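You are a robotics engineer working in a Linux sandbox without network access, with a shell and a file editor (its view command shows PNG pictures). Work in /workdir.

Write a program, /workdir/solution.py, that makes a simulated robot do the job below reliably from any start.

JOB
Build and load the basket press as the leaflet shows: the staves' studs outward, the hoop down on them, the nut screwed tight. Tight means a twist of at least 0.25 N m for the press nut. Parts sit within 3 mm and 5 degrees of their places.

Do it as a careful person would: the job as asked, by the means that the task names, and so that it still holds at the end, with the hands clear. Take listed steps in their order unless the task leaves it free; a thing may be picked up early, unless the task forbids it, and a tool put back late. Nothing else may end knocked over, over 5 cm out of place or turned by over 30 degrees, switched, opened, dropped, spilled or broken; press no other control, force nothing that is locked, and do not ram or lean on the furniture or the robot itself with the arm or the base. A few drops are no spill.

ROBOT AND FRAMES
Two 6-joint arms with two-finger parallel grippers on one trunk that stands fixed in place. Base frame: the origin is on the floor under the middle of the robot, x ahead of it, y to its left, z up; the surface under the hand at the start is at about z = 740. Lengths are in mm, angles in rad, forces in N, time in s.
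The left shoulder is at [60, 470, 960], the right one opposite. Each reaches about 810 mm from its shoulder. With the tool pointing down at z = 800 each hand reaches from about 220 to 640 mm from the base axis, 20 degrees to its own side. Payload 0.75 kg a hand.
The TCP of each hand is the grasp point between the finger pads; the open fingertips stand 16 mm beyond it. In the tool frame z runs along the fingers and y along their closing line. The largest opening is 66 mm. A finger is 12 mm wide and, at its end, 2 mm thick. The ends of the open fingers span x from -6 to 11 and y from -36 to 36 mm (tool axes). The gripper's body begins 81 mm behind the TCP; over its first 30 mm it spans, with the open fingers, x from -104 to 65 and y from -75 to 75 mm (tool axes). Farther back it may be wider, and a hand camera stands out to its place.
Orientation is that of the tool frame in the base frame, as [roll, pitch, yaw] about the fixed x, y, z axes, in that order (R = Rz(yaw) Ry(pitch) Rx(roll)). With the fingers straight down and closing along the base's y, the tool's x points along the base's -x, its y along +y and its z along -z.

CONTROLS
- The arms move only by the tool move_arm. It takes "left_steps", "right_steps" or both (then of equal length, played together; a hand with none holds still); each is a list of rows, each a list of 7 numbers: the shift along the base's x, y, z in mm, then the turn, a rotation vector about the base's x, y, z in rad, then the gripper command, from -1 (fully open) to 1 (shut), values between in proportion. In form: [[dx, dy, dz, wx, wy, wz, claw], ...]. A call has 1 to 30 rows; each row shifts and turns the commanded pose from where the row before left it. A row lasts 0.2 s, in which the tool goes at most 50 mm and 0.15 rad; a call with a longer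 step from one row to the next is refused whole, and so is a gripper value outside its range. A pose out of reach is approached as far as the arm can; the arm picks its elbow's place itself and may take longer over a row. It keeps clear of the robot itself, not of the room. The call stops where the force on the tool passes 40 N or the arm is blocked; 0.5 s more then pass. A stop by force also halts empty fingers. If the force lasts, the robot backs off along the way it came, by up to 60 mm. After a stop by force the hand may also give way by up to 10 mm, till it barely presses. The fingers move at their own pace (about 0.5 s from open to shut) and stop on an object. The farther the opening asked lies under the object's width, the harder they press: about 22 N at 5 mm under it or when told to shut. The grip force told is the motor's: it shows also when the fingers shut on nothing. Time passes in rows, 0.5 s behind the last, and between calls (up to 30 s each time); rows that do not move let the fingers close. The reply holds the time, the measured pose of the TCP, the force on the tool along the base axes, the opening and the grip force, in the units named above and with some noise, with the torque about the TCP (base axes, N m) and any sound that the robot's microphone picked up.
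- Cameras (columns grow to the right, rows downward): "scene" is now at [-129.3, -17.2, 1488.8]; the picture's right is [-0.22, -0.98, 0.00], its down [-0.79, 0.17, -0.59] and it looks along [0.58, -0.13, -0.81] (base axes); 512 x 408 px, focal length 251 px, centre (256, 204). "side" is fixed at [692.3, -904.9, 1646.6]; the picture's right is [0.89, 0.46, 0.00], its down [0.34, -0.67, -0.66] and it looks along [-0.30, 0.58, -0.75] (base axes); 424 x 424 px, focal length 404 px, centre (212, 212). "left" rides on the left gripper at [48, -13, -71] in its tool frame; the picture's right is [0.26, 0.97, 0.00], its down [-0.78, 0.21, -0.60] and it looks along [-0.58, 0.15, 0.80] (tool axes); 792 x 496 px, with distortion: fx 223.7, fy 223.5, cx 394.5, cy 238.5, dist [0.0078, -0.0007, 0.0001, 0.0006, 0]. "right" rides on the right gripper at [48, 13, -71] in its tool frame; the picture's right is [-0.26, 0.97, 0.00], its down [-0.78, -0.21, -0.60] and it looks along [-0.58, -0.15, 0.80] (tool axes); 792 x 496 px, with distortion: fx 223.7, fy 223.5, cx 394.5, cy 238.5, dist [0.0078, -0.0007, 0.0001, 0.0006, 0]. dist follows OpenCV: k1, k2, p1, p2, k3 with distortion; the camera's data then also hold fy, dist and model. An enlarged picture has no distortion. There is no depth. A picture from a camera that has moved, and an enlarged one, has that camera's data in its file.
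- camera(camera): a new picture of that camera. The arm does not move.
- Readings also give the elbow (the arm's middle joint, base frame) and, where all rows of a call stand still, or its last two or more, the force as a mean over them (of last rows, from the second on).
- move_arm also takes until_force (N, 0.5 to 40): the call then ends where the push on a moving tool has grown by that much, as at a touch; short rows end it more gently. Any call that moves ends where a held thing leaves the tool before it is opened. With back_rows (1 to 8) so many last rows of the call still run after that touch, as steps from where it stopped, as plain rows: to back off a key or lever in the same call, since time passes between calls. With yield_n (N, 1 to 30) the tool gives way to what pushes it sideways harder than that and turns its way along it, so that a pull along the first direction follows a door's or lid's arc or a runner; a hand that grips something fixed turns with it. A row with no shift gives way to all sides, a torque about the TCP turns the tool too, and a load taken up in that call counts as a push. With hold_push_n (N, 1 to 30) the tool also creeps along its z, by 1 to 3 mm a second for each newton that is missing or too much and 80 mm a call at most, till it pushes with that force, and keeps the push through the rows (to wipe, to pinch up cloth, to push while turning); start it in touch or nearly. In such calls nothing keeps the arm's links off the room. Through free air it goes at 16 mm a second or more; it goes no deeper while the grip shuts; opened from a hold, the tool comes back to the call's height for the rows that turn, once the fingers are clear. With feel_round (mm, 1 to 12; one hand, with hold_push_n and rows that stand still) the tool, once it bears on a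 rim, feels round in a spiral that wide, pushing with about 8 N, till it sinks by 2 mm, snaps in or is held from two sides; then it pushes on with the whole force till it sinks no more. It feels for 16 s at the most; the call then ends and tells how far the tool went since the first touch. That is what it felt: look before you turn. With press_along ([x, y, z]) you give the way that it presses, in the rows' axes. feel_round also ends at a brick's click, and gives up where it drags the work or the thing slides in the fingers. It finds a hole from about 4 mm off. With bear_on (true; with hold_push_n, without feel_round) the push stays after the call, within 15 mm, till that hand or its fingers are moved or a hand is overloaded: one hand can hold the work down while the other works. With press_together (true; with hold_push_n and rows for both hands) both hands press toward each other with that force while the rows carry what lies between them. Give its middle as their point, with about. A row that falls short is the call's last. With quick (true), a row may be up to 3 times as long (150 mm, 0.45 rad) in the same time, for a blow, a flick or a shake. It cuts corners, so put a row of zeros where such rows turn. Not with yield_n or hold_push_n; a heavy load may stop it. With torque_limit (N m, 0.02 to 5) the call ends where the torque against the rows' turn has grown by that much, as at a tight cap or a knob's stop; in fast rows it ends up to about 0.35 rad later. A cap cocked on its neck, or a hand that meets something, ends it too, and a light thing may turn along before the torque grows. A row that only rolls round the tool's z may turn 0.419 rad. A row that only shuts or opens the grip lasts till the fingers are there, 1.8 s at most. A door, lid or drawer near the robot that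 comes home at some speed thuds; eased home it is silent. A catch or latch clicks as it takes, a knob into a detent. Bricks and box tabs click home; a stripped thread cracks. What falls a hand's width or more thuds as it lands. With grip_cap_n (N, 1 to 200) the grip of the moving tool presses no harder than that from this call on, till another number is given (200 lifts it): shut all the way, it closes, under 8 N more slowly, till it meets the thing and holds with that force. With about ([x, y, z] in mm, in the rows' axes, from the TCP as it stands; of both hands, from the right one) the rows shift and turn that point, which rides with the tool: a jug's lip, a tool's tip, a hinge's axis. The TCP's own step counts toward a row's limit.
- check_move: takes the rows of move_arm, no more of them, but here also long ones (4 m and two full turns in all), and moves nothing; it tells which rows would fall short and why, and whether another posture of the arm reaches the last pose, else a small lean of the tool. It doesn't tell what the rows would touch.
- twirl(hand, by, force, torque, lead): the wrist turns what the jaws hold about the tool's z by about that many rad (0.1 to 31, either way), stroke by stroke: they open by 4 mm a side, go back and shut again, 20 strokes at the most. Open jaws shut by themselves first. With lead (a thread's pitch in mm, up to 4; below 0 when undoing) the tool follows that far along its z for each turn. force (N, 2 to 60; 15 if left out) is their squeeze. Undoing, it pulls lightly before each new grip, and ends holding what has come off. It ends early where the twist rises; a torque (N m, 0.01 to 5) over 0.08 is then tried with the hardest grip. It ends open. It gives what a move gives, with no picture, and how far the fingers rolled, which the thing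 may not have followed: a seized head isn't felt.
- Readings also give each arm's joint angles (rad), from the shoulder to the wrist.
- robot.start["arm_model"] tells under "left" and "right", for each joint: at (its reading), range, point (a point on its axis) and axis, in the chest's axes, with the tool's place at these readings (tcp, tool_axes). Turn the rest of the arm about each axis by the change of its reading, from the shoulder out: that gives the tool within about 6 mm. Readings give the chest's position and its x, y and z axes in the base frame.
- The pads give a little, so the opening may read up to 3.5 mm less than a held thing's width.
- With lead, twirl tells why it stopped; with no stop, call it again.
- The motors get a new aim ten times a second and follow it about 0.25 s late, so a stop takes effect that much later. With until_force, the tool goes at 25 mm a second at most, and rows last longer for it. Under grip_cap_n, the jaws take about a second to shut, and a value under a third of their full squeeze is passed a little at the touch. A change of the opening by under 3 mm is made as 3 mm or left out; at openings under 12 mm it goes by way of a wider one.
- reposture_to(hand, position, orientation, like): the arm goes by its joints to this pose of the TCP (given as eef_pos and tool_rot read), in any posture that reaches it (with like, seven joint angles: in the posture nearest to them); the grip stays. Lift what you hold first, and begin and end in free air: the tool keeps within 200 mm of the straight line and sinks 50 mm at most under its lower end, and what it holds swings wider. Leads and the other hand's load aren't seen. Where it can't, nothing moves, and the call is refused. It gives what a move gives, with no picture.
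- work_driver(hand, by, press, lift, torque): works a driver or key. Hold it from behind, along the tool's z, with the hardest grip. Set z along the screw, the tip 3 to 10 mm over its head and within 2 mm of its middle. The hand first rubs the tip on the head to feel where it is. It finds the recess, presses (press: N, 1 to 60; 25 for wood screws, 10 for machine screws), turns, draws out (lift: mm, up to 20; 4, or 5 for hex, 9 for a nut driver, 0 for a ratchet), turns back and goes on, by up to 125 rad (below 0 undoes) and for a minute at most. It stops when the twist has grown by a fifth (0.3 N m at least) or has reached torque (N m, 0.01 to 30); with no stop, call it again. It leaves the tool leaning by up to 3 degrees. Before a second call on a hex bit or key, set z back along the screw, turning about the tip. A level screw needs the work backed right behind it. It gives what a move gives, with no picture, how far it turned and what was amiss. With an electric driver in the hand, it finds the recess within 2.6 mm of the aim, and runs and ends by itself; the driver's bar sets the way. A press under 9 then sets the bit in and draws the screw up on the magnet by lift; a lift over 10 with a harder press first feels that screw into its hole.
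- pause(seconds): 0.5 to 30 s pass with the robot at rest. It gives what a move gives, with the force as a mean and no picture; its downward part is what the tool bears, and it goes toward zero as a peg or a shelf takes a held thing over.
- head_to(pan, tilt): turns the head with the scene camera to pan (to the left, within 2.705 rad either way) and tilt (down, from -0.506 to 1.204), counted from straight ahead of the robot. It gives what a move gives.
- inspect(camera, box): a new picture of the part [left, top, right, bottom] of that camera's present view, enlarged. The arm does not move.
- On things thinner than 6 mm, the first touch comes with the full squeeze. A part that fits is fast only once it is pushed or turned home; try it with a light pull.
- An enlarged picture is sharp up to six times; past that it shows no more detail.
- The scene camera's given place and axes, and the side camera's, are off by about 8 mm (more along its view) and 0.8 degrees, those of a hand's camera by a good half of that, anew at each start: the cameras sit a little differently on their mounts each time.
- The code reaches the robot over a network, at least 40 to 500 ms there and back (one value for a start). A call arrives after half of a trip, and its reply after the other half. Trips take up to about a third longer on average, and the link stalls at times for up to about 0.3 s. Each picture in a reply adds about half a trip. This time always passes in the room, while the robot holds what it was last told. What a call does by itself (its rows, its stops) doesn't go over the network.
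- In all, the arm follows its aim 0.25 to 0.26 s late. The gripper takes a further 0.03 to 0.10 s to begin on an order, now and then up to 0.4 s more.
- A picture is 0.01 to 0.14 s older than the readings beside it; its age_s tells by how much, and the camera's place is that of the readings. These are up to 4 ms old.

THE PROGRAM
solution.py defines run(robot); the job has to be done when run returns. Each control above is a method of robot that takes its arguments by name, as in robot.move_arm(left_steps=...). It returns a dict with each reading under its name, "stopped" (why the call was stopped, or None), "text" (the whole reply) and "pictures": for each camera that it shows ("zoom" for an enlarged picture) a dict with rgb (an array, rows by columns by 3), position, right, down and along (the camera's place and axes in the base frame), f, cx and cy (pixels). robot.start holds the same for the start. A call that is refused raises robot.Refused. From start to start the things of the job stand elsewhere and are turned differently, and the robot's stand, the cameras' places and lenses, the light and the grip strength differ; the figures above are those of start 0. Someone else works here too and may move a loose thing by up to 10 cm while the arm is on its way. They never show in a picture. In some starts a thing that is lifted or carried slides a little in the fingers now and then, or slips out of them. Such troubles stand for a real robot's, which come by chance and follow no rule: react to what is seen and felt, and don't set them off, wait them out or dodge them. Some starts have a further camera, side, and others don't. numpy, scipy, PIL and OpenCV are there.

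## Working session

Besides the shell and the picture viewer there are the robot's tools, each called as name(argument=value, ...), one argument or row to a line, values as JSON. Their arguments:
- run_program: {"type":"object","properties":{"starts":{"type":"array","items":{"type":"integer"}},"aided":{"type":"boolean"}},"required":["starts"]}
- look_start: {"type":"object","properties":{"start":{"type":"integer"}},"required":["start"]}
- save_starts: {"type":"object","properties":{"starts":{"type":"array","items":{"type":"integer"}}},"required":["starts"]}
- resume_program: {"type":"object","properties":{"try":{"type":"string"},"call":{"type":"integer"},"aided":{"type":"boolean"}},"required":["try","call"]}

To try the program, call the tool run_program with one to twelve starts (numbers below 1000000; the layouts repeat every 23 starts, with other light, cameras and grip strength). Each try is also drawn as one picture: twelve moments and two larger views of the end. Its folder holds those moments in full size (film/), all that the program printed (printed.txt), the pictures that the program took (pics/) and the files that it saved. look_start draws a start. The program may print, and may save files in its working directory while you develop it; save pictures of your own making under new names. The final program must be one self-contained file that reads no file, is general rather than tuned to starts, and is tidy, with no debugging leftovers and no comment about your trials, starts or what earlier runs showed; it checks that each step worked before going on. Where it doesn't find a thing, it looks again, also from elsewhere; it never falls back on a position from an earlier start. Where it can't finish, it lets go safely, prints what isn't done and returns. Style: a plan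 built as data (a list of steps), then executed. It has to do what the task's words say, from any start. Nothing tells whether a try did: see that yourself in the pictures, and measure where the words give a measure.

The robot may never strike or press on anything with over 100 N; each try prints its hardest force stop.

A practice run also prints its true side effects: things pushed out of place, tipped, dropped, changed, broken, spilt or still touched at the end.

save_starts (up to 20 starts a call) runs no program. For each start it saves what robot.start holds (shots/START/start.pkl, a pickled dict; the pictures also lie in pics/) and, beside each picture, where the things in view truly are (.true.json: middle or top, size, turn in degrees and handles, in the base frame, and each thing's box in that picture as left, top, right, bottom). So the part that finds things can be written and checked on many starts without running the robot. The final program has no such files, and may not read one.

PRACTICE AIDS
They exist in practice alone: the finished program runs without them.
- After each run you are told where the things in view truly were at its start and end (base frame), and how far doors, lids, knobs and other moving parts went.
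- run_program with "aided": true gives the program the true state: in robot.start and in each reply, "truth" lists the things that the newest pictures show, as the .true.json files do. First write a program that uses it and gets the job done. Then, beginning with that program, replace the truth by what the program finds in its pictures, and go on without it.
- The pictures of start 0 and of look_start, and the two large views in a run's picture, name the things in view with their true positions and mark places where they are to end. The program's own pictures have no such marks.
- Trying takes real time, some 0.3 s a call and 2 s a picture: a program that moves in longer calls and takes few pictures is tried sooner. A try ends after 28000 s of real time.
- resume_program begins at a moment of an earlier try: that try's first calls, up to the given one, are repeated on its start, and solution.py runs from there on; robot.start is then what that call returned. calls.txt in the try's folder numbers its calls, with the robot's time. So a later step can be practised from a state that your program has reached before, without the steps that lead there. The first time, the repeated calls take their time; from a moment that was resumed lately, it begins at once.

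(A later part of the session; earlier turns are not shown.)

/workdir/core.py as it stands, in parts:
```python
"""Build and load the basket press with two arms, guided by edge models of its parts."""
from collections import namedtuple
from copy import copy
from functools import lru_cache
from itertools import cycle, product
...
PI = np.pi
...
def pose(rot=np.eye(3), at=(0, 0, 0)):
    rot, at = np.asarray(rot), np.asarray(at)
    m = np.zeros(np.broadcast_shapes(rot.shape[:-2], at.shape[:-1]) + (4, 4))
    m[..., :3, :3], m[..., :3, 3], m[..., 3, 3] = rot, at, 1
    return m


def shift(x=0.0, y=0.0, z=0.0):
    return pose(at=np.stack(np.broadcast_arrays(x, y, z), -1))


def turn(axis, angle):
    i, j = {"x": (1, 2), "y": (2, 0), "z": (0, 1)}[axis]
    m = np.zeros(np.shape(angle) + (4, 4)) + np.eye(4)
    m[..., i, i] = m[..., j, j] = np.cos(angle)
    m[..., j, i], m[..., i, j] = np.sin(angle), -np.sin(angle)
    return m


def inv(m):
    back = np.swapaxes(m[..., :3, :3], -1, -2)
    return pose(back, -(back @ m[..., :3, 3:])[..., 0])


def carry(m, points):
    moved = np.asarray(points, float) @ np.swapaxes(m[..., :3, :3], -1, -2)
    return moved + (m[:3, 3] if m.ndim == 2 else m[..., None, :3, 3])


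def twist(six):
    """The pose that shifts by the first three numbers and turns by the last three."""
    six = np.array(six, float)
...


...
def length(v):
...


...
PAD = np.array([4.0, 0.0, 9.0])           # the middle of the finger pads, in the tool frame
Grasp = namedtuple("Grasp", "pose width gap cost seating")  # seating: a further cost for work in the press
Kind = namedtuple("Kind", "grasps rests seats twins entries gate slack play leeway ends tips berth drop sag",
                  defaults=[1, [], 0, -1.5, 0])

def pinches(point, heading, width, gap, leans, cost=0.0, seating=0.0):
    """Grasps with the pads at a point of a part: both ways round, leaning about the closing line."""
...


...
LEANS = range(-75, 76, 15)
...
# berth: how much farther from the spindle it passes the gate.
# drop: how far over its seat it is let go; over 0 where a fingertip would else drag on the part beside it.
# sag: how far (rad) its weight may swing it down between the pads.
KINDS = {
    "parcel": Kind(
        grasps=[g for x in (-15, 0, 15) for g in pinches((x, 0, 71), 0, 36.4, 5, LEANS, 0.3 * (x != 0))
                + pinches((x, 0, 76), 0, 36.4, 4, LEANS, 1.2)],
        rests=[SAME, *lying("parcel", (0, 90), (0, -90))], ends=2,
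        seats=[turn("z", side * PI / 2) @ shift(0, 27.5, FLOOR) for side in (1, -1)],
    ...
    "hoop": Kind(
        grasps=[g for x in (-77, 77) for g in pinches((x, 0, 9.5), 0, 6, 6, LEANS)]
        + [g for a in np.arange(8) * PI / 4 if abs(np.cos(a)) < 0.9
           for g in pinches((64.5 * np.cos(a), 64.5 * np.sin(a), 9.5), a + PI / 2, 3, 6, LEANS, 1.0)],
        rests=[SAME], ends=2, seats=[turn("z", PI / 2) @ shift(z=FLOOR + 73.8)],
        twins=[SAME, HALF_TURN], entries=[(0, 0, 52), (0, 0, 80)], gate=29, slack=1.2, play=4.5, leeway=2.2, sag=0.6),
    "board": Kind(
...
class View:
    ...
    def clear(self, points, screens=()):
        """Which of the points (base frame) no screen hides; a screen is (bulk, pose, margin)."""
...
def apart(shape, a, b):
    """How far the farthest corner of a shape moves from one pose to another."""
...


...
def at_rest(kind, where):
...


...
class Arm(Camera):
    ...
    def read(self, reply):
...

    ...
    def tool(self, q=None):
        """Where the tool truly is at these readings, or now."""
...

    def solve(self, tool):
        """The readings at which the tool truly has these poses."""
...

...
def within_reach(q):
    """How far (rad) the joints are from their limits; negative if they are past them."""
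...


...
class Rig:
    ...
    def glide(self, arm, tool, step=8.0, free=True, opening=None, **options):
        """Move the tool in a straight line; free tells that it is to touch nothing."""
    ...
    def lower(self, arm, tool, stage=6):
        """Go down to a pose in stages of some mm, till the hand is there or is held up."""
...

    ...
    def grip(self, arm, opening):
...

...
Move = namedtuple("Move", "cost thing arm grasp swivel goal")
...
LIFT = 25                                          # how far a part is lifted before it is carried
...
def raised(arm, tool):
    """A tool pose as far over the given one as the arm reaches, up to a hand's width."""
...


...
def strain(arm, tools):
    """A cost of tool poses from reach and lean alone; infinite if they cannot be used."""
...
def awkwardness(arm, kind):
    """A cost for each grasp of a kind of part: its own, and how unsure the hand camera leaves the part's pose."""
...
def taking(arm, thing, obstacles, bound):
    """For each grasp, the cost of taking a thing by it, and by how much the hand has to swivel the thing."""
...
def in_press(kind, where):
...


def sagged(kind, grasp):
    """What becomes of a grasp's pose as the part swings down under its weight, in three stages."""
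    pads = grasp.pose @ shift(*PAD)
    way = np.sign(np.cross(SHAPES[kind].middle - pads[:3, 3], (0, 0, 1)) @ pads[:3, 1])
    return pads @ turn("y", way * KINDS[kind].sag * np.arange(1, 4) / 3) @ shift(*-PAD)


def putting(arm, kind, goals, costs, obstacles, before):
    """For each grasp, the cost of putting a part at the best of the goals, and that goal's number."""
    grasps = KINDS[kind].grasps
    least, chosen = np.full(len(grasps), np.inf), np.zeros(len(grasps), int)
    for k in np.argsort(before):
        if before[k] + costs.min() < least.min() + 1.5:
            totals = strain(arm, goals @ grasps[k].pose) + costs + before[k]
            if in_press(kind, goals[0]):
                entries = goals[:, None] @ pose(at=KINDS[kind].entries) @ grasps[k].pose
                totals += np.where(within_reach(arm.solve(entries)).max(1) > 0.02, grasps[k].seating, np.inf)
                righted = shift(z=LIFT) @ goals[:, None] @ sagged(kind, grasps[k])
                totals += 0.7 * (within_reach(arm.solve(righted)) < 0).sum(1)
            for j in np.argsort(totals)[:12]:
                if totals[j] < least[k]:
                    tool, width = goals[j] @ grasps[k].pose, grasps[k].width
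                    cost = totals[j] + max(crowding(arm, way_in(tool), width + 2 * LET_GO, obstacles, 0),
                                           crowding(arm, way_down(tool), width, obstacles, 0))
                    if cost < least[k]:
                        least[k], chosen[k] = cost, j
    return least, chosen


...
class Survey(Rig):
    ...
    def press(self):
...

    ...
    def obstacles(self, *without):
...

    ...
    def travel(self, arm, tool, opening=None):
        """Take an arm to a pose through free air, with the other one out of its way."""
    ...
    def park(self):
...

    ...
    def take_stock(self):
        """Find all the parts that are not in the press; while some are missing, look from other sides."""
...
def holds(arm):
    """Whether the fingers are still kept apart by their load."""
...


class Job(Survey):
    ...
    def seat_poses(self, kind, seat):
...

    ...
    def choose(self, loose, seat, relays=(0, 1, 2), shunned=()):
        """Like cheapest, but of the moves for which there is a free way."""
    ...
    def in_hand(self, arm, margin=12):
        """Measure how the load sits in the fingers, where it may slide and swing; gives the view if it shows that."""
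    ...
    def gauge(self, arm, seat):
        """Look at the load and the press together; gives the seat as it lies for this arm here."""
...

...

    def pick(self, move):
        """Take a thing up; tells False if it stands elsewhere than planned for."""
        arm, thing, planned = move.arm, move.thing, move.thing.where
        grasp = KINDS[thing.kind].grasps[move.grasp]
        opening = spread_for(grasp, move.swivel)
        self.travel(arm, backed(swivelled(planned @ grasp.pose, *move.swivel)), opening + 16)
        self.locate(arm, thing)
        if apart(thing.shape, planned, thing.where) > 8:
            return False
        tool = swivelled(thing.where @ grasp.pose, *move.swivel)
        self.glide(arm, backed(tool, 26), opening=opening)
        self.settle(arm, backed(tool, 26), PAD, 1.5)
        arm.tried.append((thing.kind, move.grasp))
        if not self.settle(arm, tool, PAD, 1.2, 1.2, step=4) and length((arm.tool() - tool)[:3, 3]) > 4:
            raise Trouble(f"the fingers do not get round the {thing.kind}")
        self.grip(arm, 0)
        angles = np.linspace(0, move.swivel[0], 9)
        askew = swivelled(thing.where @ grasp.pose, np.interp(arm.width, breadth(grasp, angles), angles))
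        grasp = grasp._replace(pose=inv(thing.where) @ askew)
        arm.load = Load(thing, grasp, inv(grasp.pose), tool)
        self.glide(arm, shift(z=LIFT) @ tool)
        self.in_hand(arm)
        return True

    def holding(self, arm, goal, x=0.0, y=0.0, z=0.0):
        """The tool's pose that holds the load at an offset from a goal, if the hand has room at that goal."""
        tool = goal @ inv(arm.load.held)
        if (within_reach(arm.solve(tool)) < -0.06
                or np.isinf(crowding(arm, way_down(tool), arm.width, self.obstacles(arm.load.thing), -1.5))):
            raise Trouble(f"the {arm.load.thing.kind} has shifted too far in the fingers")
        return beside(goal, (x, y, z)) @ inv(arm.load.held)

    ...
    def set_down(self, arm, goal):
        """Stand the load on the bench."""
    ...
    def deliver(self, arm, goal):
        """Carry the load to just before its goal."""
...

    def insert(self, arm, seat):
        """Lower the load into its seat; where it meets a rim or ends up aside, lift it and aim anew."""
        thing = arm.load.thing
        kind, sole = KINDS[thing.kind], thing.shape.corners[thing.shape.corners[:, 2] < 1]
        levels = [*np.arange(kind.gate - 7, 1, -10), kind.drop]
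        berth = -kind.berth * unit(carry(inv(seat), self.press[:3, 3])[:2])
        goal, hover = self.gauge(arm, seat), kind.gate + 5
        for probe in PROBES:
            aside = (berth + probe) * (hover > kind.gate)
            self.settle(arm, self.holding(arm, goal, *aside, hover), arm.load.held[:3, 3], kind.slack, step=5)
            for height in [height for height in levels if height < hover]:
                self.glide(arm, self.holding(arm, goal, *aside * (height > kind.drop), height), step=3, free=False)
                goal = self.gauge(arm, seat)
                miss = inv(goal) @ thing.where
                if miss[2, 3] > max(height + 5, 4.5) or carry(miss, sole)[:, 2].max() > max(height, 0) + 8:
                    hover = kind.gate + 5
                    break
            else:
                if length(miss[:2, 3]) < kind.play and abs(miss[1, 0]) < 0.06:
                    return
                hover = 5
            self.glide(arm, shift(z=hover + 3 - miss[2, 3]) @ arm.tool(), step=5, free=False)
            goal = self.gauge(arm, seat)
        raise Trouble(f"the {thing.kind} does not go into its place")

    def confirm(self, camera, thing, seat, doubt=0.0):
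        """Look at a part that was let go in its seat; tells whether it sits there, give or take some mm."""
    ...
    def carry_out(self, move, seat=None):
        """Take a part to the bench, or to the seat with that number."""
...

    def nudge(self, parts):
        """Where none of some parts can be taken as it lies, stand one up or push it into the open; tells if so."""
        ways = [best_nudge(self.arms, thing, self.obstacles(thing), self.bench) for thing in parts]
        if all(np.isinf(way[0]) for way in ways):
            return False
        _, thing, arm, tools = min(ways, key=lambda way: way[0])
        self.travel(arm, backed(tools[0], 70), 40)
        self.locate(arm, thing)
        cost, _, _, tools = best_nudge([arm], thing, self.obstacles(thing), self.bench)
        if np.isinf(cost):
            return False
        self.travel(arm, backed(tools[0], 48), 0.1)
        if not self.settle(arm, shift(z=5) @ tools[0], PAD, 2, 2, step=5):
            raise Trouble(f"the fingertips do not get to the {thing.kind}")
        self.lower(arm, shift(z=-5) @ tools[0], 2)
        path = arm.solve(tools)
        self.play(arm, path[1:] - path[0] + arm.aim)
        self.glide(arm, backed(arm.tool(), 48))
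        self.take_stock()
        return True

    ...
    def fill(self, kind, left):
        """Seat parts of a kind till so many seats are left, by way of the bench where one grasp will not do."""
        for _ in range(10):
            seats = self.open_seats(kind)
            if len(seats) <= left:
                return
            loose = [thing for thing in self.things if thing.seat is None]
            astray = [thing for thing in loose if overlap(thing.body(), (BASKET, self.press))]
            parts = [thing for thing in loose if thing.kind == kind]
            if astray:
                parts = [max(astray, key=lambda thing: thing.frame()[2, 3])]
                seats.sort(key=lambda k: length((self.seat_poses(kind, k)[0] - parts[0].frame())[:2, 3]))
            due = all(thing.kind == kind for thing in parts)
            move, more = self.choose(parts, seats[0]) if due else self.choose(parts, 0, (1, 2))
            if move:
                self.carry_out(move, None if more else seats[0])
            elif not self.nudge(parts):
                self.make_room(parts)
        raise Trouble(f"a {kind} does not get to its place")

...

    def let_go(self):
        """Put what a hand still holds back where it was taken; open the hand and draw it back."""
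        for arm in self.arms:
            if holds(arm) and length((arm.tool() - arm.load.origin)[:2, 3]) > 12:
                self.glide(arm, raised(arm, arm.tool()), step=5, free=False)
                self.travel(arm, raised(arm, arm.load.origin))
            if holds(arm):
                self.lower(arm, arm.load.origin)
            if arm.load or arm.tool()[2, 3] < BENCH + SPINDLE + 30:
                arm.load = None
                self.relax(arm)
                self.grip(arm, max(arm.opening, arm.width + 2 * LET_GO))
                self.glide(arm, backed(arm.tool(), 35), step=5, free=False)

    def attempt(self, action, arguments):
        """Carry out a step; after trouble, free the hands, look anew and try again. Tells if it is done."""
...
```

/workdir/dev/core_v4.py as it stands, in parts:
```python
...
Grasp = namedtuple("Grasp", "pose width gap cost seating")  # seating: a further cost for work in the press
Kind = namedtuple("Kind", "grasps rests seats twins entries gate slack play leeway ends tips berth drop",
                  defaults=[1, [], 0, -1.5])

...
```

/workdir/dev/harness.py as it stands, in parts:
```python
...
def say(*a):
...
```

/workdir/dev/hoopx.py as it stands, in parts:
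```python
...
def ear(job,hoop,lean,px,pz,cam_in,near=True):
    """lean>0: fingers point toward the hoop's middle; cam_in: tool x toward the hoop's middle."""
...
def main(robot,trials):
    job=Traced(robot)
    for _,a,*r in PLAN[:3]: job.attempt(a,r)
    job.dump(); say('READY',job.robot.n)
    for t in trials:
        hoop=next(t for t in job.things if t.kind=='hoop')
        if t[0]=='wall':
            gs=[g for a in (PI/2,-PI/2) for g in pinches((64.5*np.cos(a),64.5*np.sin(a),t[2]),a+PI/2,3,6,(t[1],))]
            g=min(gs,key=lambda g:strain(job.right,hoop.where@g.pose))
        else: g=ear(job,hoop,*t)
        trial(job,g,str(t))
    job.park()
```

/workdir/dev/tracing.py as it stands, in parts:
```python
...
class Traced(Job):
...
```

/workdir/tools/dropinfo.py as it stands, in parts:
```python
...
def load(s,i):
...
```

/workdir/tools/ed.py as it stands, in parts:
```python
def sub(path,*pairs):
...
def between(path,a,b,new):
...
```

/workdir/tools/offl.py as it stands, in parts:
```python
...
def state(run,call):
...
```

```bash
cd /workdir && python3 - <<'E'
s=open('dev/hoopx.py').read()
s=s.replace("""        else: g=ear(job,hoop,*t)""","""        elif t[0]=='end':
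            gs=[g for x in (77.4,-77.4) for g in pinches((x,0,t[2]),PI/2,28.8,5,(t[1],))]
            g=min(gs,key=lambda g:strain(job.right,hoop.where@g.pose))
        else: g=ear(job,hoop,*t)""")
open('dev/hoopx.py','w').write(s)
E
cat > solution.py <<'E'
import sys
sys.path.insert(0,'/workdir/dev')
from hoopx import main
def run(robot): main(robot,[('end',0,9.5),('end',0,12),('end',0,14),('end',0,16),('end',20,14),('end',0,18),('wall',0,12),('wall',0,14),('wall',-20,14),('wall',0,16)])
E
sed -n '94,99p' runs/055_start144/calls.txt; ls runs/055_start144/state*
```

```text
94 210.9 s move_arm
95 211.0 s inspect
96 211.1 s inspect
97 240.6 s move_arm
98 243.2 s move_arm
99 247.9 s move_arm
runs/055_start144/state_0000_0.0.pkl
runs/055_start144/state_0010_8.8.pkl
runs/055_start144/state_0057_150.7.pkl
runs/055_start144/state_0096_210.9.pkl
```

resume_program(
  try="055_start144",
  call=96,
)

```text
start 144: the program ran to its end; ended at 560 s after 223 calls; force stops 0; side effects: none; picture: runs/056_start144/film.png
truly, at the start (base frame, mm): oak stave middle [604.0, 101.0, 792.0], turned -113.0 degrees; oak stave middle [575.0, -106.0, 792.0], turned 119.0 degrees; oak stave middle [602.0, 298.0, 792.0], turned 23.0 degrees; oak stave middle [585.0, 157.0, 792.0], turned 156.0 degrees; oak stave middle [521.0, -22.0, 792.0], turned -165.0 degrees; oak stave middle [358.0, 74.0, 792.0], turned -165.0 degrees; oak stave middle [345.0, 133.0, 792.0], turned -134.0 degrees; oak stave middle [614.0, -174.0, 747.0], turned -108.0 degrees; iron hoop middle [510.0, -323.0, 748.0], turned -77.0 degrees; pomace parcel middle [336.0, -6.0, 780.0], turned 85.0 degrees; half board middle [365.0, -305.0, 753.0], turned -84.0 degrees; press block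 middle [254.0, -431.0, 753.0], turned -38.0 degrees; pomace parcel middle [348.0, 245.0, 780.0], turned 73.0 degrees; half board middle [344.0, -471.0, 753.0], turned -110.0 degrees; press block middle [582.0, -625.0, 753.0], turned 65.0 degrees; press nut middle [289.0, -241.0, 756.0], turned -87.0 degrees
truly, at the end (base frame, mm): oak stave middle [604.0, 101.0, 792.0], turned -113.0 degrees; oak stave middle [575.0, -106.0, 792.0], turned 119.0 degrees; oak stave middle [602.0, 298.0, 792.0], turned 23.0 degrees; oak stave middle [585.0, 157.0, 792.0], turned 156.0 degrees; oak stave middle [521.0, -22.0, 792.0], turned -165.0 degrees; oak stave middle [358.0, 74.0, 792.0], turned -165.0 degrees; oak stave middle [345.0, 133.0, 792.0], turned -134.0 degrees; oak stave middle [614.0, -174.0, 747.0], turned -108.0 degrees; iron hoop middle [508.0, -323.0, 748.0], turned -78.0 degrees; pomace parcel middle [336.0, -6.0, 780.0], turned 85.0 degrees; half board middle [365.0, -305.0, 753.0], turned -84.0 degrees; press block middle [254.0, -431.0, 753.0], turned -38.0 degrees; pomace parcel middle [348.0, 245.0, 780.0], turned 73.0 degrees; half board middle [344.0, -471.0, 753.0], turned -110.0 degrees; press block middle [582.0, -625.0, 753.0], turned 65.0 degrees; press nut middle [289.0, -241.0, 756.0], turned -87.0 degrees
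```

```bash
cd /workdir; d=$(ls -d runs/* | tail -1); echo $d; grep -E "^RES|READY|restored|STOPPED|PRINT|Error" $d/log.txt | cut -c1-200
```

```text
runs/056_start144
restored /workdir/runs/055_start144/state_0096_210.9.pkl 1
READY 96
RES ('end', 0, 9.5)   0.3   0.4   0.6   0.2 w 28.6 first [ 0.1 -0. ] F [ 6.3  0.5 -3.8]
RES ('end', 0, 12)   0.3   0.3   0.3   0.2 w 28.6 first [0.2 0.7] F [ 4.5  0.9 -3.5]
RES ('end', 0, 14)   0.4   0.4   0.8   0.4 w 28.6 first [-0.   0.4] F [ 6.2  0.9 -2.9]
RES ('end', 0, 16)   0.3   0.3   0.6   0.2 w 28.6 first [0.3 0.2] F [ 6.4  0.3 -2.2]
RES ('end', 20, 14)   0.2   0.2   0.3   0.1 w 28.6 first [-0.4  0.5] F [ 7.5  1.8 -3.4]
RES ('end', 0, 18)   0.2   0.2   0.9   0.1 w 28.6 first [ 0.  -1.2] F [ 5.5  1.2 -3.5]
RES ('wall', 0, 12)   0.9   1.0   1.5   1.2 w 2.6 first [-0.4  0.1] F [ 4.9  1.6 -3.5]
RES ('wall', 0, 14)   0.9   1.2   1.6   1.4 w 2.6 first [0.7 0.6] F [ 6.6  2.6 -3.8]
RES ('wall', -20, 14)   1.1   1.1   1.6   1.1 w 2.6 first [-0.7  1.5] F [ 7.   0.5 -4.4]
RES ('wall', 0, 16)   1.8   1.9   2.2   2.3 w 2.6 first [0.3 2.8] F [ 5.   1.9 -4.6]
```

```bash
cd /workdir && python3 - <<'E'
import sys; sys.path.insert(0,'tools')
from ed import sub, between
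sub('2_parts.py',
'''ends tips berth drop sag",
                  defaults=[1, [], 0, -1.5, 0])''','''ends tips berth drop",
                  defaults=[1, [], 0, -1.5])''',
'''# drop: how far over its seat it is let go; over 0 where a fingertip would else drag on the part beside it.
# sag: how far (rad) its weight may swing it down between the pads.
''','''# drop: how far over its seat it is let go; over 0 where a fingertip would else meet the part beside it.
# The hoop is pinched along its radius only: by the sides of an ear, its weight can swing it down.
''',
'''        grasps=[g for x in (-77, 77) for g in pinches((x, 0, 9.5), 0, 6, 6, LEANS)]
        + [g for a in np.arange(8) * PI / 4 if abs(np.cos(a)) < 0.9
           for g in pinches((64.5 * np.cos(a), 64.5 * np.sin(a), 9.5), a + PI / 2, 3, 6, LEANS, 1.0)],''',
'''        grasps=[g for x in (-77.4, 77.4) for g in pinches((x, 0, 15), PI / 2, 28.8, 5, LEANS)]
        + [g for a in np.arange(8) * PI / 4 if abs(np.cos(a)) < 0.9
           for g in pinches((64.5 * np.cos(a), 64.5 * np.sin(a), 14), a + PI / 2, 3, 6, LEANS, 1.0, 1.0)],''',
'''gate=29, slack=1.2, play=4.5, leeway=2.2, sag=0.6),''','''gate=29, slack=1.0, play=2.0, leeway=2.2, drop=24),''')
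between('7_plan.py','def sagged(','def putting(','''def parting(kind, goal):
    """Where a part is let go that is to end at a goal."""
    return shift(z=max(KINDS[kind].drop, 0) * in_press(kind, goal)) @ goal


''')
sub('7_plan.py','''                righted = shift(z=LIFT) @ goals[:, None] @ sagged(kind, grasps[k])
                totals += 0.7 * (within_reach(arm.solve(righted)) < 0).sum(1)
''','',
'tool, width = goals[j] @ grasps[k].pose, grasps[k].width','tool, width = parting(kind, goals[j]) @ grasps[k].pose, grasps[k].width')
sub('9_job.py','        tool = goal @ inv(arm.load.held)\n','        tool = parting(arm.load.thing.kind, goal) @ inv(arm.load.held)\n',
'np.arange(kind.gate - 7, 1, -10), kind.drop]','np.arange(kind.gate - 7, max(kind.drop, 1), -10), kind.drop]',
'                hover = 5\n','                hover = max(5, kind.drop + 3)\n')
E
tools/build.sh; awk 'length>120' core.py
cat > /tmp/hoopplan.py <<'E'
import sys; sys.path[:0]=['/workdir/dev','/workdir/tools']
from offl import *
import re
for log in sorted(glob.glob('runs/0[345]*/log.txt')):
    m=[l for l in open(log) if re.match(r'== \d+ hoop ',l)]
    if not m: continue
    n=int(m[0].split()[1]); run=os.path.dirname(log)
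    try: job=state(run,n)
    except Exception as e: print(run,'x',e); continue
    hoop=[t for t in job.things if t.kind=='hoop']
    out=[]; t0=time.time(); w0=hoop[0].where[:2,3].round()
    for a in job.arms: a.tried=[]
    for k in range(3):
        mv,more=job.choose(hoop,0)
        if not mv: out.append('!!'); break
        g=KINDS['hoop'].grasps[mv.grasp]; tool=mv.goal@g.pose
        out.append('%s more %d cost %.1f w %d at %s lean %.0f awk %.1f'%(mv.arm.name[0],more,mv.cost,g.width,(tool-mv.goal)[:2,3].round(),np.degrees(np.arccos(-.9999*tool[2,2])),awkwardness(mv.arm,'hoop')[mv.grasp]))
        if not more: break
        hoop[0].where=at_rest('hoop',mv.goal)
    print(run[5:],job.press[:2,3].round(),w0,*out,'%.0fs'%(time.time()-t0),sep=' | ',flush=True)
E
OMP_NUM_THREADS=1 python3 /tmp/hoopplan.py
```

```text
030_start103 | [ 431. -151.] | [ 556. -368.] | r more 0 cost 0.8 w 28 at [ -4. -77.] lean 1 awk 0.0 | 2s
030_start105 | [ 435. -202.] | [ 520. -443.] | r more 0 cost 0.8 w 28 at [ 4. 77.] lean 1 awk 0.0 | 1s
030_start107 | [ 477. -204.] | [ 603. -578.] | r more 0 cost 0.8 w 28 at [ 4. 77.] lean 1 awk 0.0 | 1s
030_start108 | [ 482. -147.] | [ 536. -388.] | r more 0 cost 0.8 w 28 at [ -4. -77.] lean 1 awk 0.0 | 1s
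031_start109 | [ 431. -250.] | [ 550. -524.] | r more 0 cost 0.8 w 28 at [ 4. 77.] lean 1 awk 0.0 | 1s
031_start110 | [ 431. -150.] | [ 503. -388.] | r more 0 cost 0.8 w 28 at [ -4. -77.] lean 1 awk 0.0 | 2s
031_start111 | [ 424. -203.] | [ 519. -377.] | r more 0 cost 0.8 w 28 at [ -5. -77.] lean 1 awk 0.0 | 2s
031_start112 | [ 430. -251.] | [ 495. -444.] | r more 0 cost 0.8 w 28 at [ 4. 77.] lean 1 awk 0.0 | 1s
032_start113 | [ 424. -151.] | [ 523. -412.] | r more 0 cost 0.8 w 28 at [ 4. 77.] lean 1 awk 0.0 | 1s
032_start114 | [ 434. -153.] | [ 530. -455.] | r more 0 cost 0.8 w 28 at [ 4. 77.] lean 1 awk 0.0 | 1s
032_start115 | [ 385. -196.] | [ 494. -519.] | r more 0 cost 0.8 w 28 at [ -3. -77.] lean 1 awk 0.0 | 1s
032_start116 | [ 376. -201.] | [ 433. -445.] | r more 0 cost 0.8 w 28 at [ 4. 77.] lean 1 awk 0.0 | 1s
041_start102 | [ 428. -147.] | [ 474. -252.] | r more 0 cost 0.7 w 28 at [ 3. 77.] lean 1 awk 0.0 | 1s
042_start122 | [ 427. -104.] | [ 626. -391.] | r more 0 cost 0.8 w 28 at [ -4. -77.] lean 1 awk 0.0 | 1s
042_start123 | [428. -52.] | [ 542. -265.] | r more 0 cost 0.8 w 28 at [ -4. -77.] lean 1 awk 0.0 | 1s
042_start124 | [ 476. -154.] | [ 542. -393.] | r more 0 cost 0.8 w 28 at [ -4. -77.] lean 1 awk 0.0 | 1s
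042_start125 | [ 429. -149.] | [ 502. -396.] | r more 0 cost 0.8 w 28 at [ 4. 77.] lean 1 awk 0.0 | 1s
044_start105 | [ 435. -202.] | [ 520. -443.] | r more 0 cost 0.8 w 28 at [ 4. 77.] lean 1 awk 0.0 | 1s
044_start107 | [ 477. -203.] | [ 602. -573.] | r more 0 cost 0.8 w 28 at [ 4. 77.] lean 1 awk 0.0 | 1s
044_start108 | [ 482. -147.] | [ 536. -387.] | r more 0 cost 0.8 w 28 at [ -4. -77.] lean 1 awk 0.0 | 1s
048_start103 | [ 432. -151.] | [ 556. -369.] | r more 0 cost 0.8 w 28 at [ 4. 77.] lean 1 awk 0.0 | 1s
048_start126 | [ 431. -151.] | [ 555. -369.] | r more 0 cost 0.8 w 28 at [ 4. 77.] lean 1 awk 0.0 | 1s
048_start127 | [482. -56.] | [ 702. -377.] | r more 0 cost 2.0 w 28 at [-10. -77.] lean 45 awk 0.0 | 2s
048_start128 | [ 435. -203.] | [ 520. -443.] | r more 0 cost 0.8 w 28 at [ 4. 77.] lean 1 awk 0.0 | 1s
051_start134 | [ 425. -202.] | [ 520. -375.] | r more 0 cost 0.8 w 28 at [ 5. 77.] lean 1 awk 0.0 | 1s
051_start135 | [ 432. -253.] | [ 496. -447.] | r more 0 cost 0.8 w 28 at [ 4. 77.] lean 1 awk 0.0 | 1s
051_start136 | [ 424. -154.] | [ 523. -415.] | r more 0 cost 0.8 w 28 at [ 4. 77.] lean 1 awk 0.0 | 1s
```

```bash
cd /workdir && cat > dev/hoopy.py <<'E'
"""Dev only: seat the hoop again and again."""
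from tracing import *
def main(robot,cycles,jitter=0.0,cheap=None):
    job=Traced(robot); rng=np.random.default_rng(5); arm=job.right; own=list(KINDS['hoop'].grasps)
    hoop=next(t for t in job.things if t.kind=='hoop'); home=hoop.where.copy()
    rel=Job.release
    def release(s,a):
        if in_press('hoop',a.load.thing.where) and jitter:
            e=rng.normal(size=6)*np.array([0.8,0.8,1.0,0.015,0.015,0.01])*jitter
            m=a.tool()@a.load.held; s.glide(a,m@twist(e)@inv(a.load.held),step=3,free=False); say('RES jitter',(e*[1,1,1,57,57,57]).round(1))
        rel(s,a)
    Traced.release=release
    for c in range(cycles):
        if cheap:
            KINDS['hoop'].grasps[:]=[g for g in own if cheap[c%len(cheap)](g)]; awkwardness.cache_clear()
        ok=job.attempt('fill',('hoop',0)); say('RES cycle',c,ok)
        if not ok or c==cycles-1: break
        hoop=next(t for t in job.things if t.kind=='hoop')
        gs=[g for x in (-77,77) for g in pinches((x,0,9.5),0,6,6,(0,))]
        g=min(gs,key=lambda g:strain(arm,hoop.where@g.pose)+0.5*(g.pose[0,0]*g.pose[0,3]>0)+(hoop.where@g.pose)[1,3]/500)
        KINDS['hoop'].grasps.append(g); hoop.seat=None
        try:
            job.pick(Move(0,hoop,arm,len(KINDS['hoop'].grasps)-1,np.zeros(2),None))
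            job.glide(arm,shift(z=40)@arm.tool()); job.in_hand(arm)
            goal=min((at_rest('hoop',home@turn('z',a)) for a in (0,PI)),key=lambda w:strain(arm,w@inv(arm.load.held)))
            job.deliver(arm,goal); job.set_down(arm,goal)
        except Trouble as e:
            say('RES off TROUBLE',e); job.let_go(); job.take_stock()
        KINDS['hoop'].grasps[:]=own; arm.tried.clear()
    job.park()
E
cat > solution.py <<'E'
import sys
sys.path.insert(0,'/workdir/dev')
from hoopy import main
def run(robot): main(robot,6)
E
ls runs/051_start135/state_037*; sed -n '374,375p' runs/051_start135/calls.txt
```

```text
runs/051_start135/state_0374_740.6.pkl
374 740.9 s inspect
375 749.4 s move_arm
```

resume_program(
  try="051_start135",
  call=374,
)

```text
start 135: the program ran to its end; ended at 1680 s after 475 calls; force stops 0; side effects: none; picture: runs/057_start135/film.png
truly, at the start (base frame, mm): oak stave middle [429.0, -126.0, 792.0], turned -159.0 degrees; oak stave middle [557.0, -304.0, 792.0], turned 45.0 degrees; oak stave middle [318.0, -335.0, 792.0], turned -10.0 degrees; oak stave middle [270.0, -267.0, 792.0], turned -177.0 degrees; oak stave middle [303.0, 147.0, 792.0], turned -78.0 degrees; oak stave middle [579.0, 151.0, 792.0], turned -54.0 degrees; oak stave middle [343.0, 100.0, 792.0], turned -177.0 degrees; oak stave middle [305.0, 41.0, 792.0], turned -33.0 degrees; iron hoop middle [494.0, -444.0, 748.0], turned 175.0 degrees; pomace parcel middle [382.0, -42.0, 780.0], turned 91.0 degrees; half board middle [316.0, -537.0, 753.0], turned 2.0 degrees; press block middle [297.0, -743.0, 753.0], turned -117.0 degrees; pomace parcel middle [539.0, -178.0, 780.0], turned 153.0 degrees; half board middle [599.0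, -695.0, 753.0], turned 29.0 degrees; press block middle [655.0, -525.0, 753.0], turned 67.0 degrees; press nut middle [273.0, -67.0, 756.0], turned 174.0 degrees
truly, at the end (base frame, mm): oak stave middle [472.0, -208.0, 842.0], turned 135.0 degrees; oak stave middle [489.0, -250.0, 842.0], turned 90.0 degrees; oak stave middle [471.0, -292.0, 842.0], turned 45.0 degrees; oak stave middle [430.0, -191.0, 842.0], turned -180.0 degrees; oak stave middle [430.0, -309.0, 842.0], turned 0.0 degrees; oak stave middle [388.0, -292.0, 842.0], turned -45.0 degrees; oak stave middle [371.0, -250.0, 842.0], turned -90.0 degrees; oak stave middle [388.0, -209.0, 842.0], turned -135.0 degrees; iron hoop middle [429.0, -249.0, 872.0], turned -89.0 degrees; pomace parcel middle [457.0, -249.0, 830.0], turned -90.0 degrees; half board middle [316.0, -537.0, 753.0], turned 2.0 degrees; press block middle [297.0, -743.0, 753.0], turned -117.0 degrees; pomace parcel middle [403.0, -249.0, 830.0], turned 90.0 degrees; half board middle [599.0, -695.0, 753.0], turned 29.0 degrees; press block middle [655.0, -525.0, 753.0], turned 67.0 degrees; press nut middle [273.0, -67.0, 756.0], turned 174.0 degrees
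Trouble: no part for this step can be reached
Trouble: no part for this step can be reached
Trouble: no part for this step can be reached
Trouble: no part for this step can be reached
Trouble: no part for this step can be reached
Trouble: no part for this step can be reached
Trouble: no part for this step can be reached
Trouble: no part for this step can be reached
Trouble: no part for this step can be reached
Trouble: no part for this step can be reached
```

```bash
cd /workdir; d=$(ls -d runs/* | tail -1); echo $d; grep -E "^RES|^==|restored|STOPPED|SOUND|PRINT|Error|confirm|sits" $d/log.txt | cut -c1-170; awk '/^## .* fill hoop/{n++} n==1' $d/log.txt | head -16 | cut -c1-170
```

```text
runs/057_start135
restored /workdir/runs/051_start135/state_0374_740.6.pkl 1
== 374 hoop 0 right from [ 496. -447.  741.] to [ 432. -253.  864.] more 0 cost 0.8 w 28.8 pad [77.  0. 15.] lean 1 swivel 0.00 0 1.4s
   399 confirm 0.66/1291 [ 0.  -0.3 -0.5  0.1 -0.1  0.3] | 0.78/243 [0.7 0.  0.4 0.1 0.1 0.1]
      sits True [0.7 0.  0.  0.  0.  0.1]
RES cycle 0 True
RES off TROUBLE the hoop has shifted too far in the fingers
PRINT Trouble: no part for this step can be reached
PRINT Trouble: no part for this step can be reached
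PRINT Trouble: no part for this step can be reached
PRINT Trouble: no part for this step can be reached
PRINT Trouble: no part for this step can be reached
PRINT Trouble: no part for this step can be reached
PRINT Trouble: no part for this step can be reached
PRINT Trouble: no part for this step can be reached
PRINT Trouble: no part for this step can be reached
PRINT Trouble: no part for this step can be reached
RES cycle 1 False
## 374 fill hoop 0 t=741
== 374 hoop 0 right from [ 496. -447.  741.] to [ 432. -253.  864.] more 0 cost 0.8 w 28.8 pad [77.  0. 15.] lean 1 swivel 0.00 0 1.4s
   377 locate 0.84/218 [ 0.5 -0.6 -1.3 -0.  -0.1  0. ]
      grip 385 w 28.5 F [-1.6 -0.6 -0.7]
   387 in_hand 0.78/232 [ 1.  -0.3  0.8 -0.1  0.4  0.1]
   390 gauge 0.78/232 [ 0.  -0.5  0.4 -0.1  0.  -0. ] | 0.69/1143 [-0.  -0.3 -0.4  0.1 -0.   0.3]
      off [-2.5  0.2 51.6 -0.   0.3  0.2] held [-0.5  1.2 -1.3  0.4 -0.1  0. ] w 28.5 F [ 0.4  0.1 -0.3]
   394 gauge 0.79/230 [ 0.  -0.4 -0.4 -0.2 -0.1 -0. ] | 0.69/1026 [ 0.2 -0.3 -0.4  0.1 -0.   0.3]
      off [ 0.   0.5 23.6 -0.  -0.1  0. ] held [-0.4  1.1 -1.   0.2 -0.2  0. ] w 28.5 F [ 0.6  0.4 -0.5]
   399 confirm 0.66/1291 [ 0.  -0.3 -0.5  0.1 -0.1  0.3] | 0.78/243 [0.7 0.  0.4 0.1 0.1 0.1]
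      sits True [0.7 0.  0.  0.  0.  0.1]
RES cycle 0 True
   401 locate 0.71/111 [ 0.2 -0.3 -0.4  0.1  0.2  0.4]
      grip 407 w 5.3 F [-0.8 -0.1 -0.6]
   409 in_hand 0.79/151 [ 0.7  0.3 -1.   0.   0.1  0.1]
   411 in_hand 0.81/193 [-0.4  0.1 -0.7  0.3 -0.5  0. ]
```

```bash
cd /workdir && python3 - <<'E'
s=open('dev/hoopy.py').read()
a=s.index("        gs=[g for x in (-77,77)"); b=s.index("        except Trouble")
s=s[:a]+"""        KINDS['hoop'].grasps[:]=own+[g for x in (-77,77) for g in pinches((x,0,9.5),0,6,6,LEANS,2.0)]; hoop.seat=None; awkwardness.cache_clear(); hoop.moves=0
        try:
            move,_=job.choose([hoop],0,(1,)); Traced.release=rel; job.carry_out(move); Traced.release=release
"""+s[b:]
s=s.replace("KINDS['hoop'].grasps[:]=own; arm.tried.clear()","KINDS['hoop'].grasps[:]=own; arm.tried.clear(); awkwardness.cache_clear()")
s=s.replace("    job=Traced(robot);","    core.TRIES=1; job=Traced(robot);")
s=s.replace("job.let_go(); job.take_stock()","job.let_go(); break")
open('dev/hoopy.py','w').write(s)
E
cat > solution.py <<'E'
import sys
sys.path.insert(0,'/workdir/dev')
from hoopy import main
def run(robot): main(robot,12,1.0)
E
```

```text
(no output)
```

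resume_program(
  try="051_start135",
  call=374,
)

```text
start 135: the program ran to its end; ended at 1276 s after 291 calls; force stops 0; side effects: none; picture: runs/058_start135/film.png
truly, at the start (base frame, mm): oak stave middle [429.0, -126.0, 792.0], turned -159.0 degrees; oak stave middle [557.0, -304.0, 792.0], turned 45.0 degrees; oak stave middle [318.0, -335.0, 792.0], turned -10.0 degrees; oak stave middle [270.0, -267.0, 792.0], turned -177.0 degrees; oak stave middle [303.0, 147.0, 792.0], turned -78.0 degrees; oak stave middle [579.0, 151.0, 792.0], turned -54.0 degrees; oak stave middle [343.0, 100.0, 792.0], turned -177.0 degrees; oak stave middle [305.0, 41.0, 792.0], turned -33.0 degrees; iron hoop middle [494.0, -444.0, 748.0], turned 175.0 degrees; pomace parcel middle [382.0, -42.0, 780.0], turned 91.0 degrees; half board middle [316.0, -537.0, 753.0], turned 2.0 degrees; press block middle [297.0, -743.0, 753.0], turned -117.0 degrees; pomace parcel middle [539.0, -178.0, 780.0], turned 153.0 degrees; half board middle [599.0, -695.0, 753.0], turned 29.0 degrees; press block middle [655.0, -525.0, 753.0], turned 67.0 degrees; press nut middle [273.0, -67.0, 756.0], turned 174.0 degrees
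truly, at the end (base frame, mm): oak stave middle [472.0, -208.0, 842.0], turned 135.0 degrees; oak stave middle [489.0, -250.0, 842.0], turned 90.0 degrees; oak stave middle [471.0, -292.0, 842.0], turned 45.0 degrees; oak stave middle [430.0, -191.0, 842.0], turned 180.0 degrees; oak stave middle [430.0, -309.0, 842.0], turned 0.0 degrees; oak stave middle [388.0, -292.0, 842.0], turned -45.0 degrees; oak stave middle [370.0, -250.0, 842.0], turned -90.0 degrees; oak stave middle [388.0, -208.0, 842.0], turned -135.0 degrees; iron hoop middle [495.0, -499.0, 748.0], turned -60.0 degrees; pomace parcel middle [457.0, -249.0, 830.0], turned -90.0 degrees; half board middle [316.0, -537.0, 753.0], turned 2.0 degrees; press block middle [297.0, -743.0, 753.0], turned -117.0 degrees; pomace parcel middle [403.0, -249.0, 830.0], turned 90.0 degrees; half board middle [599.0, -695.0, 753.0], turned 29.0 degrees; press block middle [655.0, -525.0, 753.0], turned 67.0 degrees; press nut middle [273.0, -67.0, 756.0], turned 174.0 degrees
Trouble: the right arm was stopped on its way: stopped in row 9 (right hand): the held thi
```

```bash
cd /workdir; d=$(ls -d runs/* | tail -1); echo $d; grep -E "^RES|^== .*more 0|restored|STOPPED|SOUND|PRINT|Error|confirm" $d/log.txt | cut -c1-150
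```

```text
runs/058_start135
restored /workdir/runs/057_start135/state_0374_740.9.pkl 1
== 374 hoop 0 right from [ 496. -447.  741.] to [ 432. -253.  864.] more 0 cost 0.8 w 28.8 pad [77.  0. 15.] lean 1 swivel 0.00 0 1.5s
RES jitter [-0.6 -1.1 -0.2  0.4  1.   0.1]
   396 confirm 0.63/1215 [ 0.1 -0.3 -0.5  0.1 -0.1  0.3] | 0.76/228 [-0.8 -0.8  0.6  0.1 -0.2 -0.1]
RES cycle 0 True
== 414 hoop 0 right from [ 498. -500.  739.] to [ 432. -253.  864.] more 0 cost 0.8 w 28.8 pad [-77.   0.  15.] lean 1 swivel 0.00 0 1.5s
RES jitter [-0.4 -0.6  0.7  1.4  0.2 -0.7]
   440 confirm 0.67/1313 [ 0.   0.3 -0.5 -0.   0.1  0.3] | 0.81/244 [-0.8 -0.6  0.6 -0.2 -0.1 -0.2]
RES cycle 1 True
== 458 hoop 0 right from [ 498. -500.  739.] to [ 432. -253.  864.] more 0 cost 0.8 w 28.8 pad [-77.   0.  15.] lean 1 swivel 0.00 0 1.4s
RES jitter [-0.8  1.3  0.2 -1.5 -0.1 -0.7]
   478 confirm 0.65/1206 [-0.3  0.1 -0.2 -0.1  0.   0.3] | 0.77/236 [-1.4  0.8  0.5 -0.1  0.  -0.4]
RES cycle 2 True
== 496 hoop 0 right from [ 499. -499.  739.] to [ 432. -253.  864.] more 0 cost 0.8 w 28.8 pad [-77.   0.  15.] lean 1 swivel 0.00 0 1.4s
RES jitter [-0.5 -0.4 -0.7  0.5 -0.1 -0.3]
   516 confirm 0.68/1298 [-0.1  0.3 -0.8 -0.1  0.1  0.2] | 0.81/239 [-0.6 -0.7  0.5 -0.1  0.1 -0.2]
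RES cycle 3 True
== 537 hoop 0 right from [ 502. -502.  739.] to [ 432. -253.  864.] more 0 cost 0.8 w 28.8 pad [-77.   0.  15.] lean 1 swivel 0.00 0 1.4s
RES jitter [ 0.3  0.7 -1.6 -0.2 -0.8 -0.1]
   557 confirm 0.61/1270 [-0.2  0.1 -0.2 -0.  -0.   0.2] | 0.80/246 [-0.8 -0.8  0.5 -0.   0.4 -0.1]
RES cycle 4 True
== 574 hoop 0 right from [ 498. -500.  739.] to [ 432. -253.  864.] more 0 cost 0.8 w 28.8 pad [-77.   0.  15.] lean 1 swivel 0.00 0 1.7s
RES jitter [-1.   0.  -0.  -0.3 -0.9 -0.2]
   595 confirm 0.66/1217 [-0.   0.3 -0.8 -0.1  0.1  0.4] | 0.78/242 [-1.2  1.2  0.7  0.1 -0.  -0.4]
RES cycle 5 True
== 617 hoop 0 right from [ 498. -499.  739.] to [ 432. -253.  864.] more 0 cost 0.8 w 28.8 pad [-77.   0.  15.] lean 1 swivel 0.00 0 1.5s
RES jitter [-0.9 -1.1  0.2 -0.9  1.   0.4]
   636 confirm 0.64/1262 [-0.2  0.4 -0.4 -0.1  0.1  0.3] | 0.79/233 [-0.3 -1.9  0.8 -0.1  0.1  0.1]
RES cycle 6 True
== 653 hoop 0 right from [ 499. -500.  740.] to [ 432. -253.  864.] more 0 cost 0.8 w 28.8 pad [-77.   0.  15.] lean 1 swivel 0.00 0 1.5s
   STOPPED 663 stopped in row 9 (right hand): the held thing left the tool; the commanded pose is now the measured one
   SOUND 663 heard: thud
PRINT Trouble: the right arm was stopped on its way: stopped in row 9 (right hand): the held thing left the tool; the commanded pose is now the measur
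RES cycle 7 False
```

```bash
cd /workdir && grep -n "sag\|def parting" core.py | head; python3 - <<'E'
import sys; sys.path.insert(0,'tools')
from ed import sub, between
sub('2_parts.py',
'''# The hoop is pinched along its radius only: by the sides of an ear, its weight can swing it down.
''','''# The hoop is best pinched along its radius: held by the sides of an ear, it can swing down in a weak grip.
''',
'''a + PI / 2, 3, 6, LEANS, 1.0, 1.0)],''','''a + PI / 2, 3, 6, LEANS, 1.0, 1.0)]
        + [g for x in (-77, 77) for g in pinches((x, 0, 9.5), 0, 6, 6, LEANS, 7)],''')
sub('1_geo.py','from collections import namedtuple\n','from collections import namedtuple\nfrom contextlib import suppress\n')
sub('9_job.py',
'def pick(self, move):','def pick(self, move, lift=LIFT):',
'        self.glide(arm, shift(z=LIFT) @ tool)\n','        self.glide(arm, shift(z=lift) @ tool)\n',
'''    def nudge(self, parts):''','''    def lead_home(self, hoop):
        """Lead a hoop that has stuck or gone aside on the staves to its place, by its higher ear; tells if it tried."""
        arm, seat = self.right, min(self.seat_poses("hoop", 0), key=lambda where: apart(hoop.shape, where, hoop.where))
        if apart(hoop.shape, seat, hoop.where) > 22:
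            return False
        costs, swivels = taking(arm, hoop, self.obstacles(hoop), 20)
        costs -= [carry(hoop.where @ grasp.pose, PAD)[2] / 4 for grasp in KINDS["hoop"].grasps]
        k = np.argmin(costs)
        if np.isfinite(costs[k]) and self.pick(Move(costs[k], hoop, arm, k, swivels[k], seat), 1):
            for height in (3, -1.5):
                self.glide(arm, self.holding(arm, self.gauge(arm, seat), 0, 0, height), step=3, free=False)
            self.release(arm)
            hoop.seat = 0 if self.confirm(arm, hoop, seat) else None
        return np.isfinite(costs[k])

    def nudge(self, parts):''',
'''            due = all(thing.kind == kind for thing in parts)
''','''            due = all(thing.kind == kind for thing in parts)
            if due and astray and kind == "hoop" and self.lead_home(parts[0]):
                continue
''')
between('9_job.py','    def let_go(self):','            if arm.load or arm.tool()','''    def put_back(self, arm):
        """Lower the load where it was taken, or short of that if the way there is barred."""
        origin = arm.load.origin
        if length((arm.tool() - origin)[:2, 3]) > 12:
            self.glide(arm, raised(arm, arm.tool()), step=5, free=False)
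            with suppress(Trouble):
                self.travel(arm, raised(arm, origin))
        if length((arm.tool() - origin)[:2, 3]) > 12:
            origin = shift(z=origin[2, 3] - arm.tool()[2, 3]) @ arm.tool()
        if holds(arm):
            self.lower(arm, origin)

    def let_go(self):
        """Put back what a hand still holds; open the hand and draw it back."""
        for arm in self.arms:
            if holds(arm):
                self.put_back(arm)
''')
E
tools/build.sh; awk 'length>120' core.py; sed -n '/after trouble/,/def attempt/p' src/9_job.py
```

```text
791:    joint's sag, friction, and friction under load.
859:    """An arm with its hand camera. Its errors: base twist, joint offsets, sag, and the camera's mount."""
1306:def parting(kind, goal):
    # ------------------------------------------------------------ after trouble

    def put_back(self, arm):
        """Lower the load where it was taken, or short of that if the way there is barred."""
        origin = arm.load.origin
        if length((arm.tool() - origin)[:2, 3]) > 12:
            self.glide(arm, raised(arm, arm.tool()), step=5, free=False)
            with suppress(Trouble):
                self.travel(arm, raised(arm, origin))
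        if length((arm.tool() - origin)[:2, 3]) > 12:
            origin = shift(z=origin[2, 3] - arm.tool()[2, 3]) @ arm.tool()
        if holds(arm):
            self.lower(arm, origin)

    def let_go(self):
        """Put back what a hand still holds; open the hand and draw it back."""
        for arm in self.arms:
            if holds(arm):
                self.put_back(arm)
            if arm.load or arm.tool()[2, 3] < BENCH + SPINDLE + 30:
                arm.load = None
                self.relax(arm)
                self.grip(arm, max(arm.opening, arm.width + 2 * LET_GO))
                self.glide(arm, backed(arm.tool(), 35), step=5, free=False)

    def attempt(self, action, arguments):
        """Carry out a step; after trouble, free the hands, look anew and try again. Tells if it is done."""
        for tries in range(TRIES):
            try:
                if tries:
                    self.let_go()
                    if self.bench:
                        self.take_stock()
                getattr(self, action)(*arguments)
                return True
            except (Trouble, self.robot.Refused) as trouble:
                print(f"Trouble: {trouble}")
        return False

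    def withdraw(self):
        for action in (self.let_go, self.let_go, self.park):
            try:
                action()
            except (Trouble, self.robot.Refused) as trouble:
                print(f"Trouble: {trouble}")


def seating(words, kind):
    """A step for each seat of a kind of part."""
    return [(words, "fill", kind, left) for left in reversed(range(len(KINDS[kind].seats)))]


TRIES = 10
PLAN = [
    ("find the press", "find_fixtures"),
    ("calibrate the cameras and arms", "calibrate"),
    ("find the parts", "take_stock"),
    ("fetch the parts from behind the press", "fetch"),
    *seating("load the parcels", "parcel"),
    *seating("stand the staves in their slots, studs outward", "stave"),
    *seating("lower the hoop onto the studs", "hoop"),
    *seating("lay in the half boards", "board"),
    *seating("lay on the blocks", "block"),
    ("set the nut on the spindle", "set_nut"),
    ("screw the nut tight", "tighten"),
]


def run(robot):
    job = Job(robot)
    for number, (_, action, *arguments) in enumerate(PLAN):
        if not job.attempt(action, arguments):
            print("Not done:", "; ".join(dict.fromkeys(step[0] for step in PLAN[number:])))
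            break
    else:
        print("The press is built and the nut is tight.")
    job.withdraw()
```

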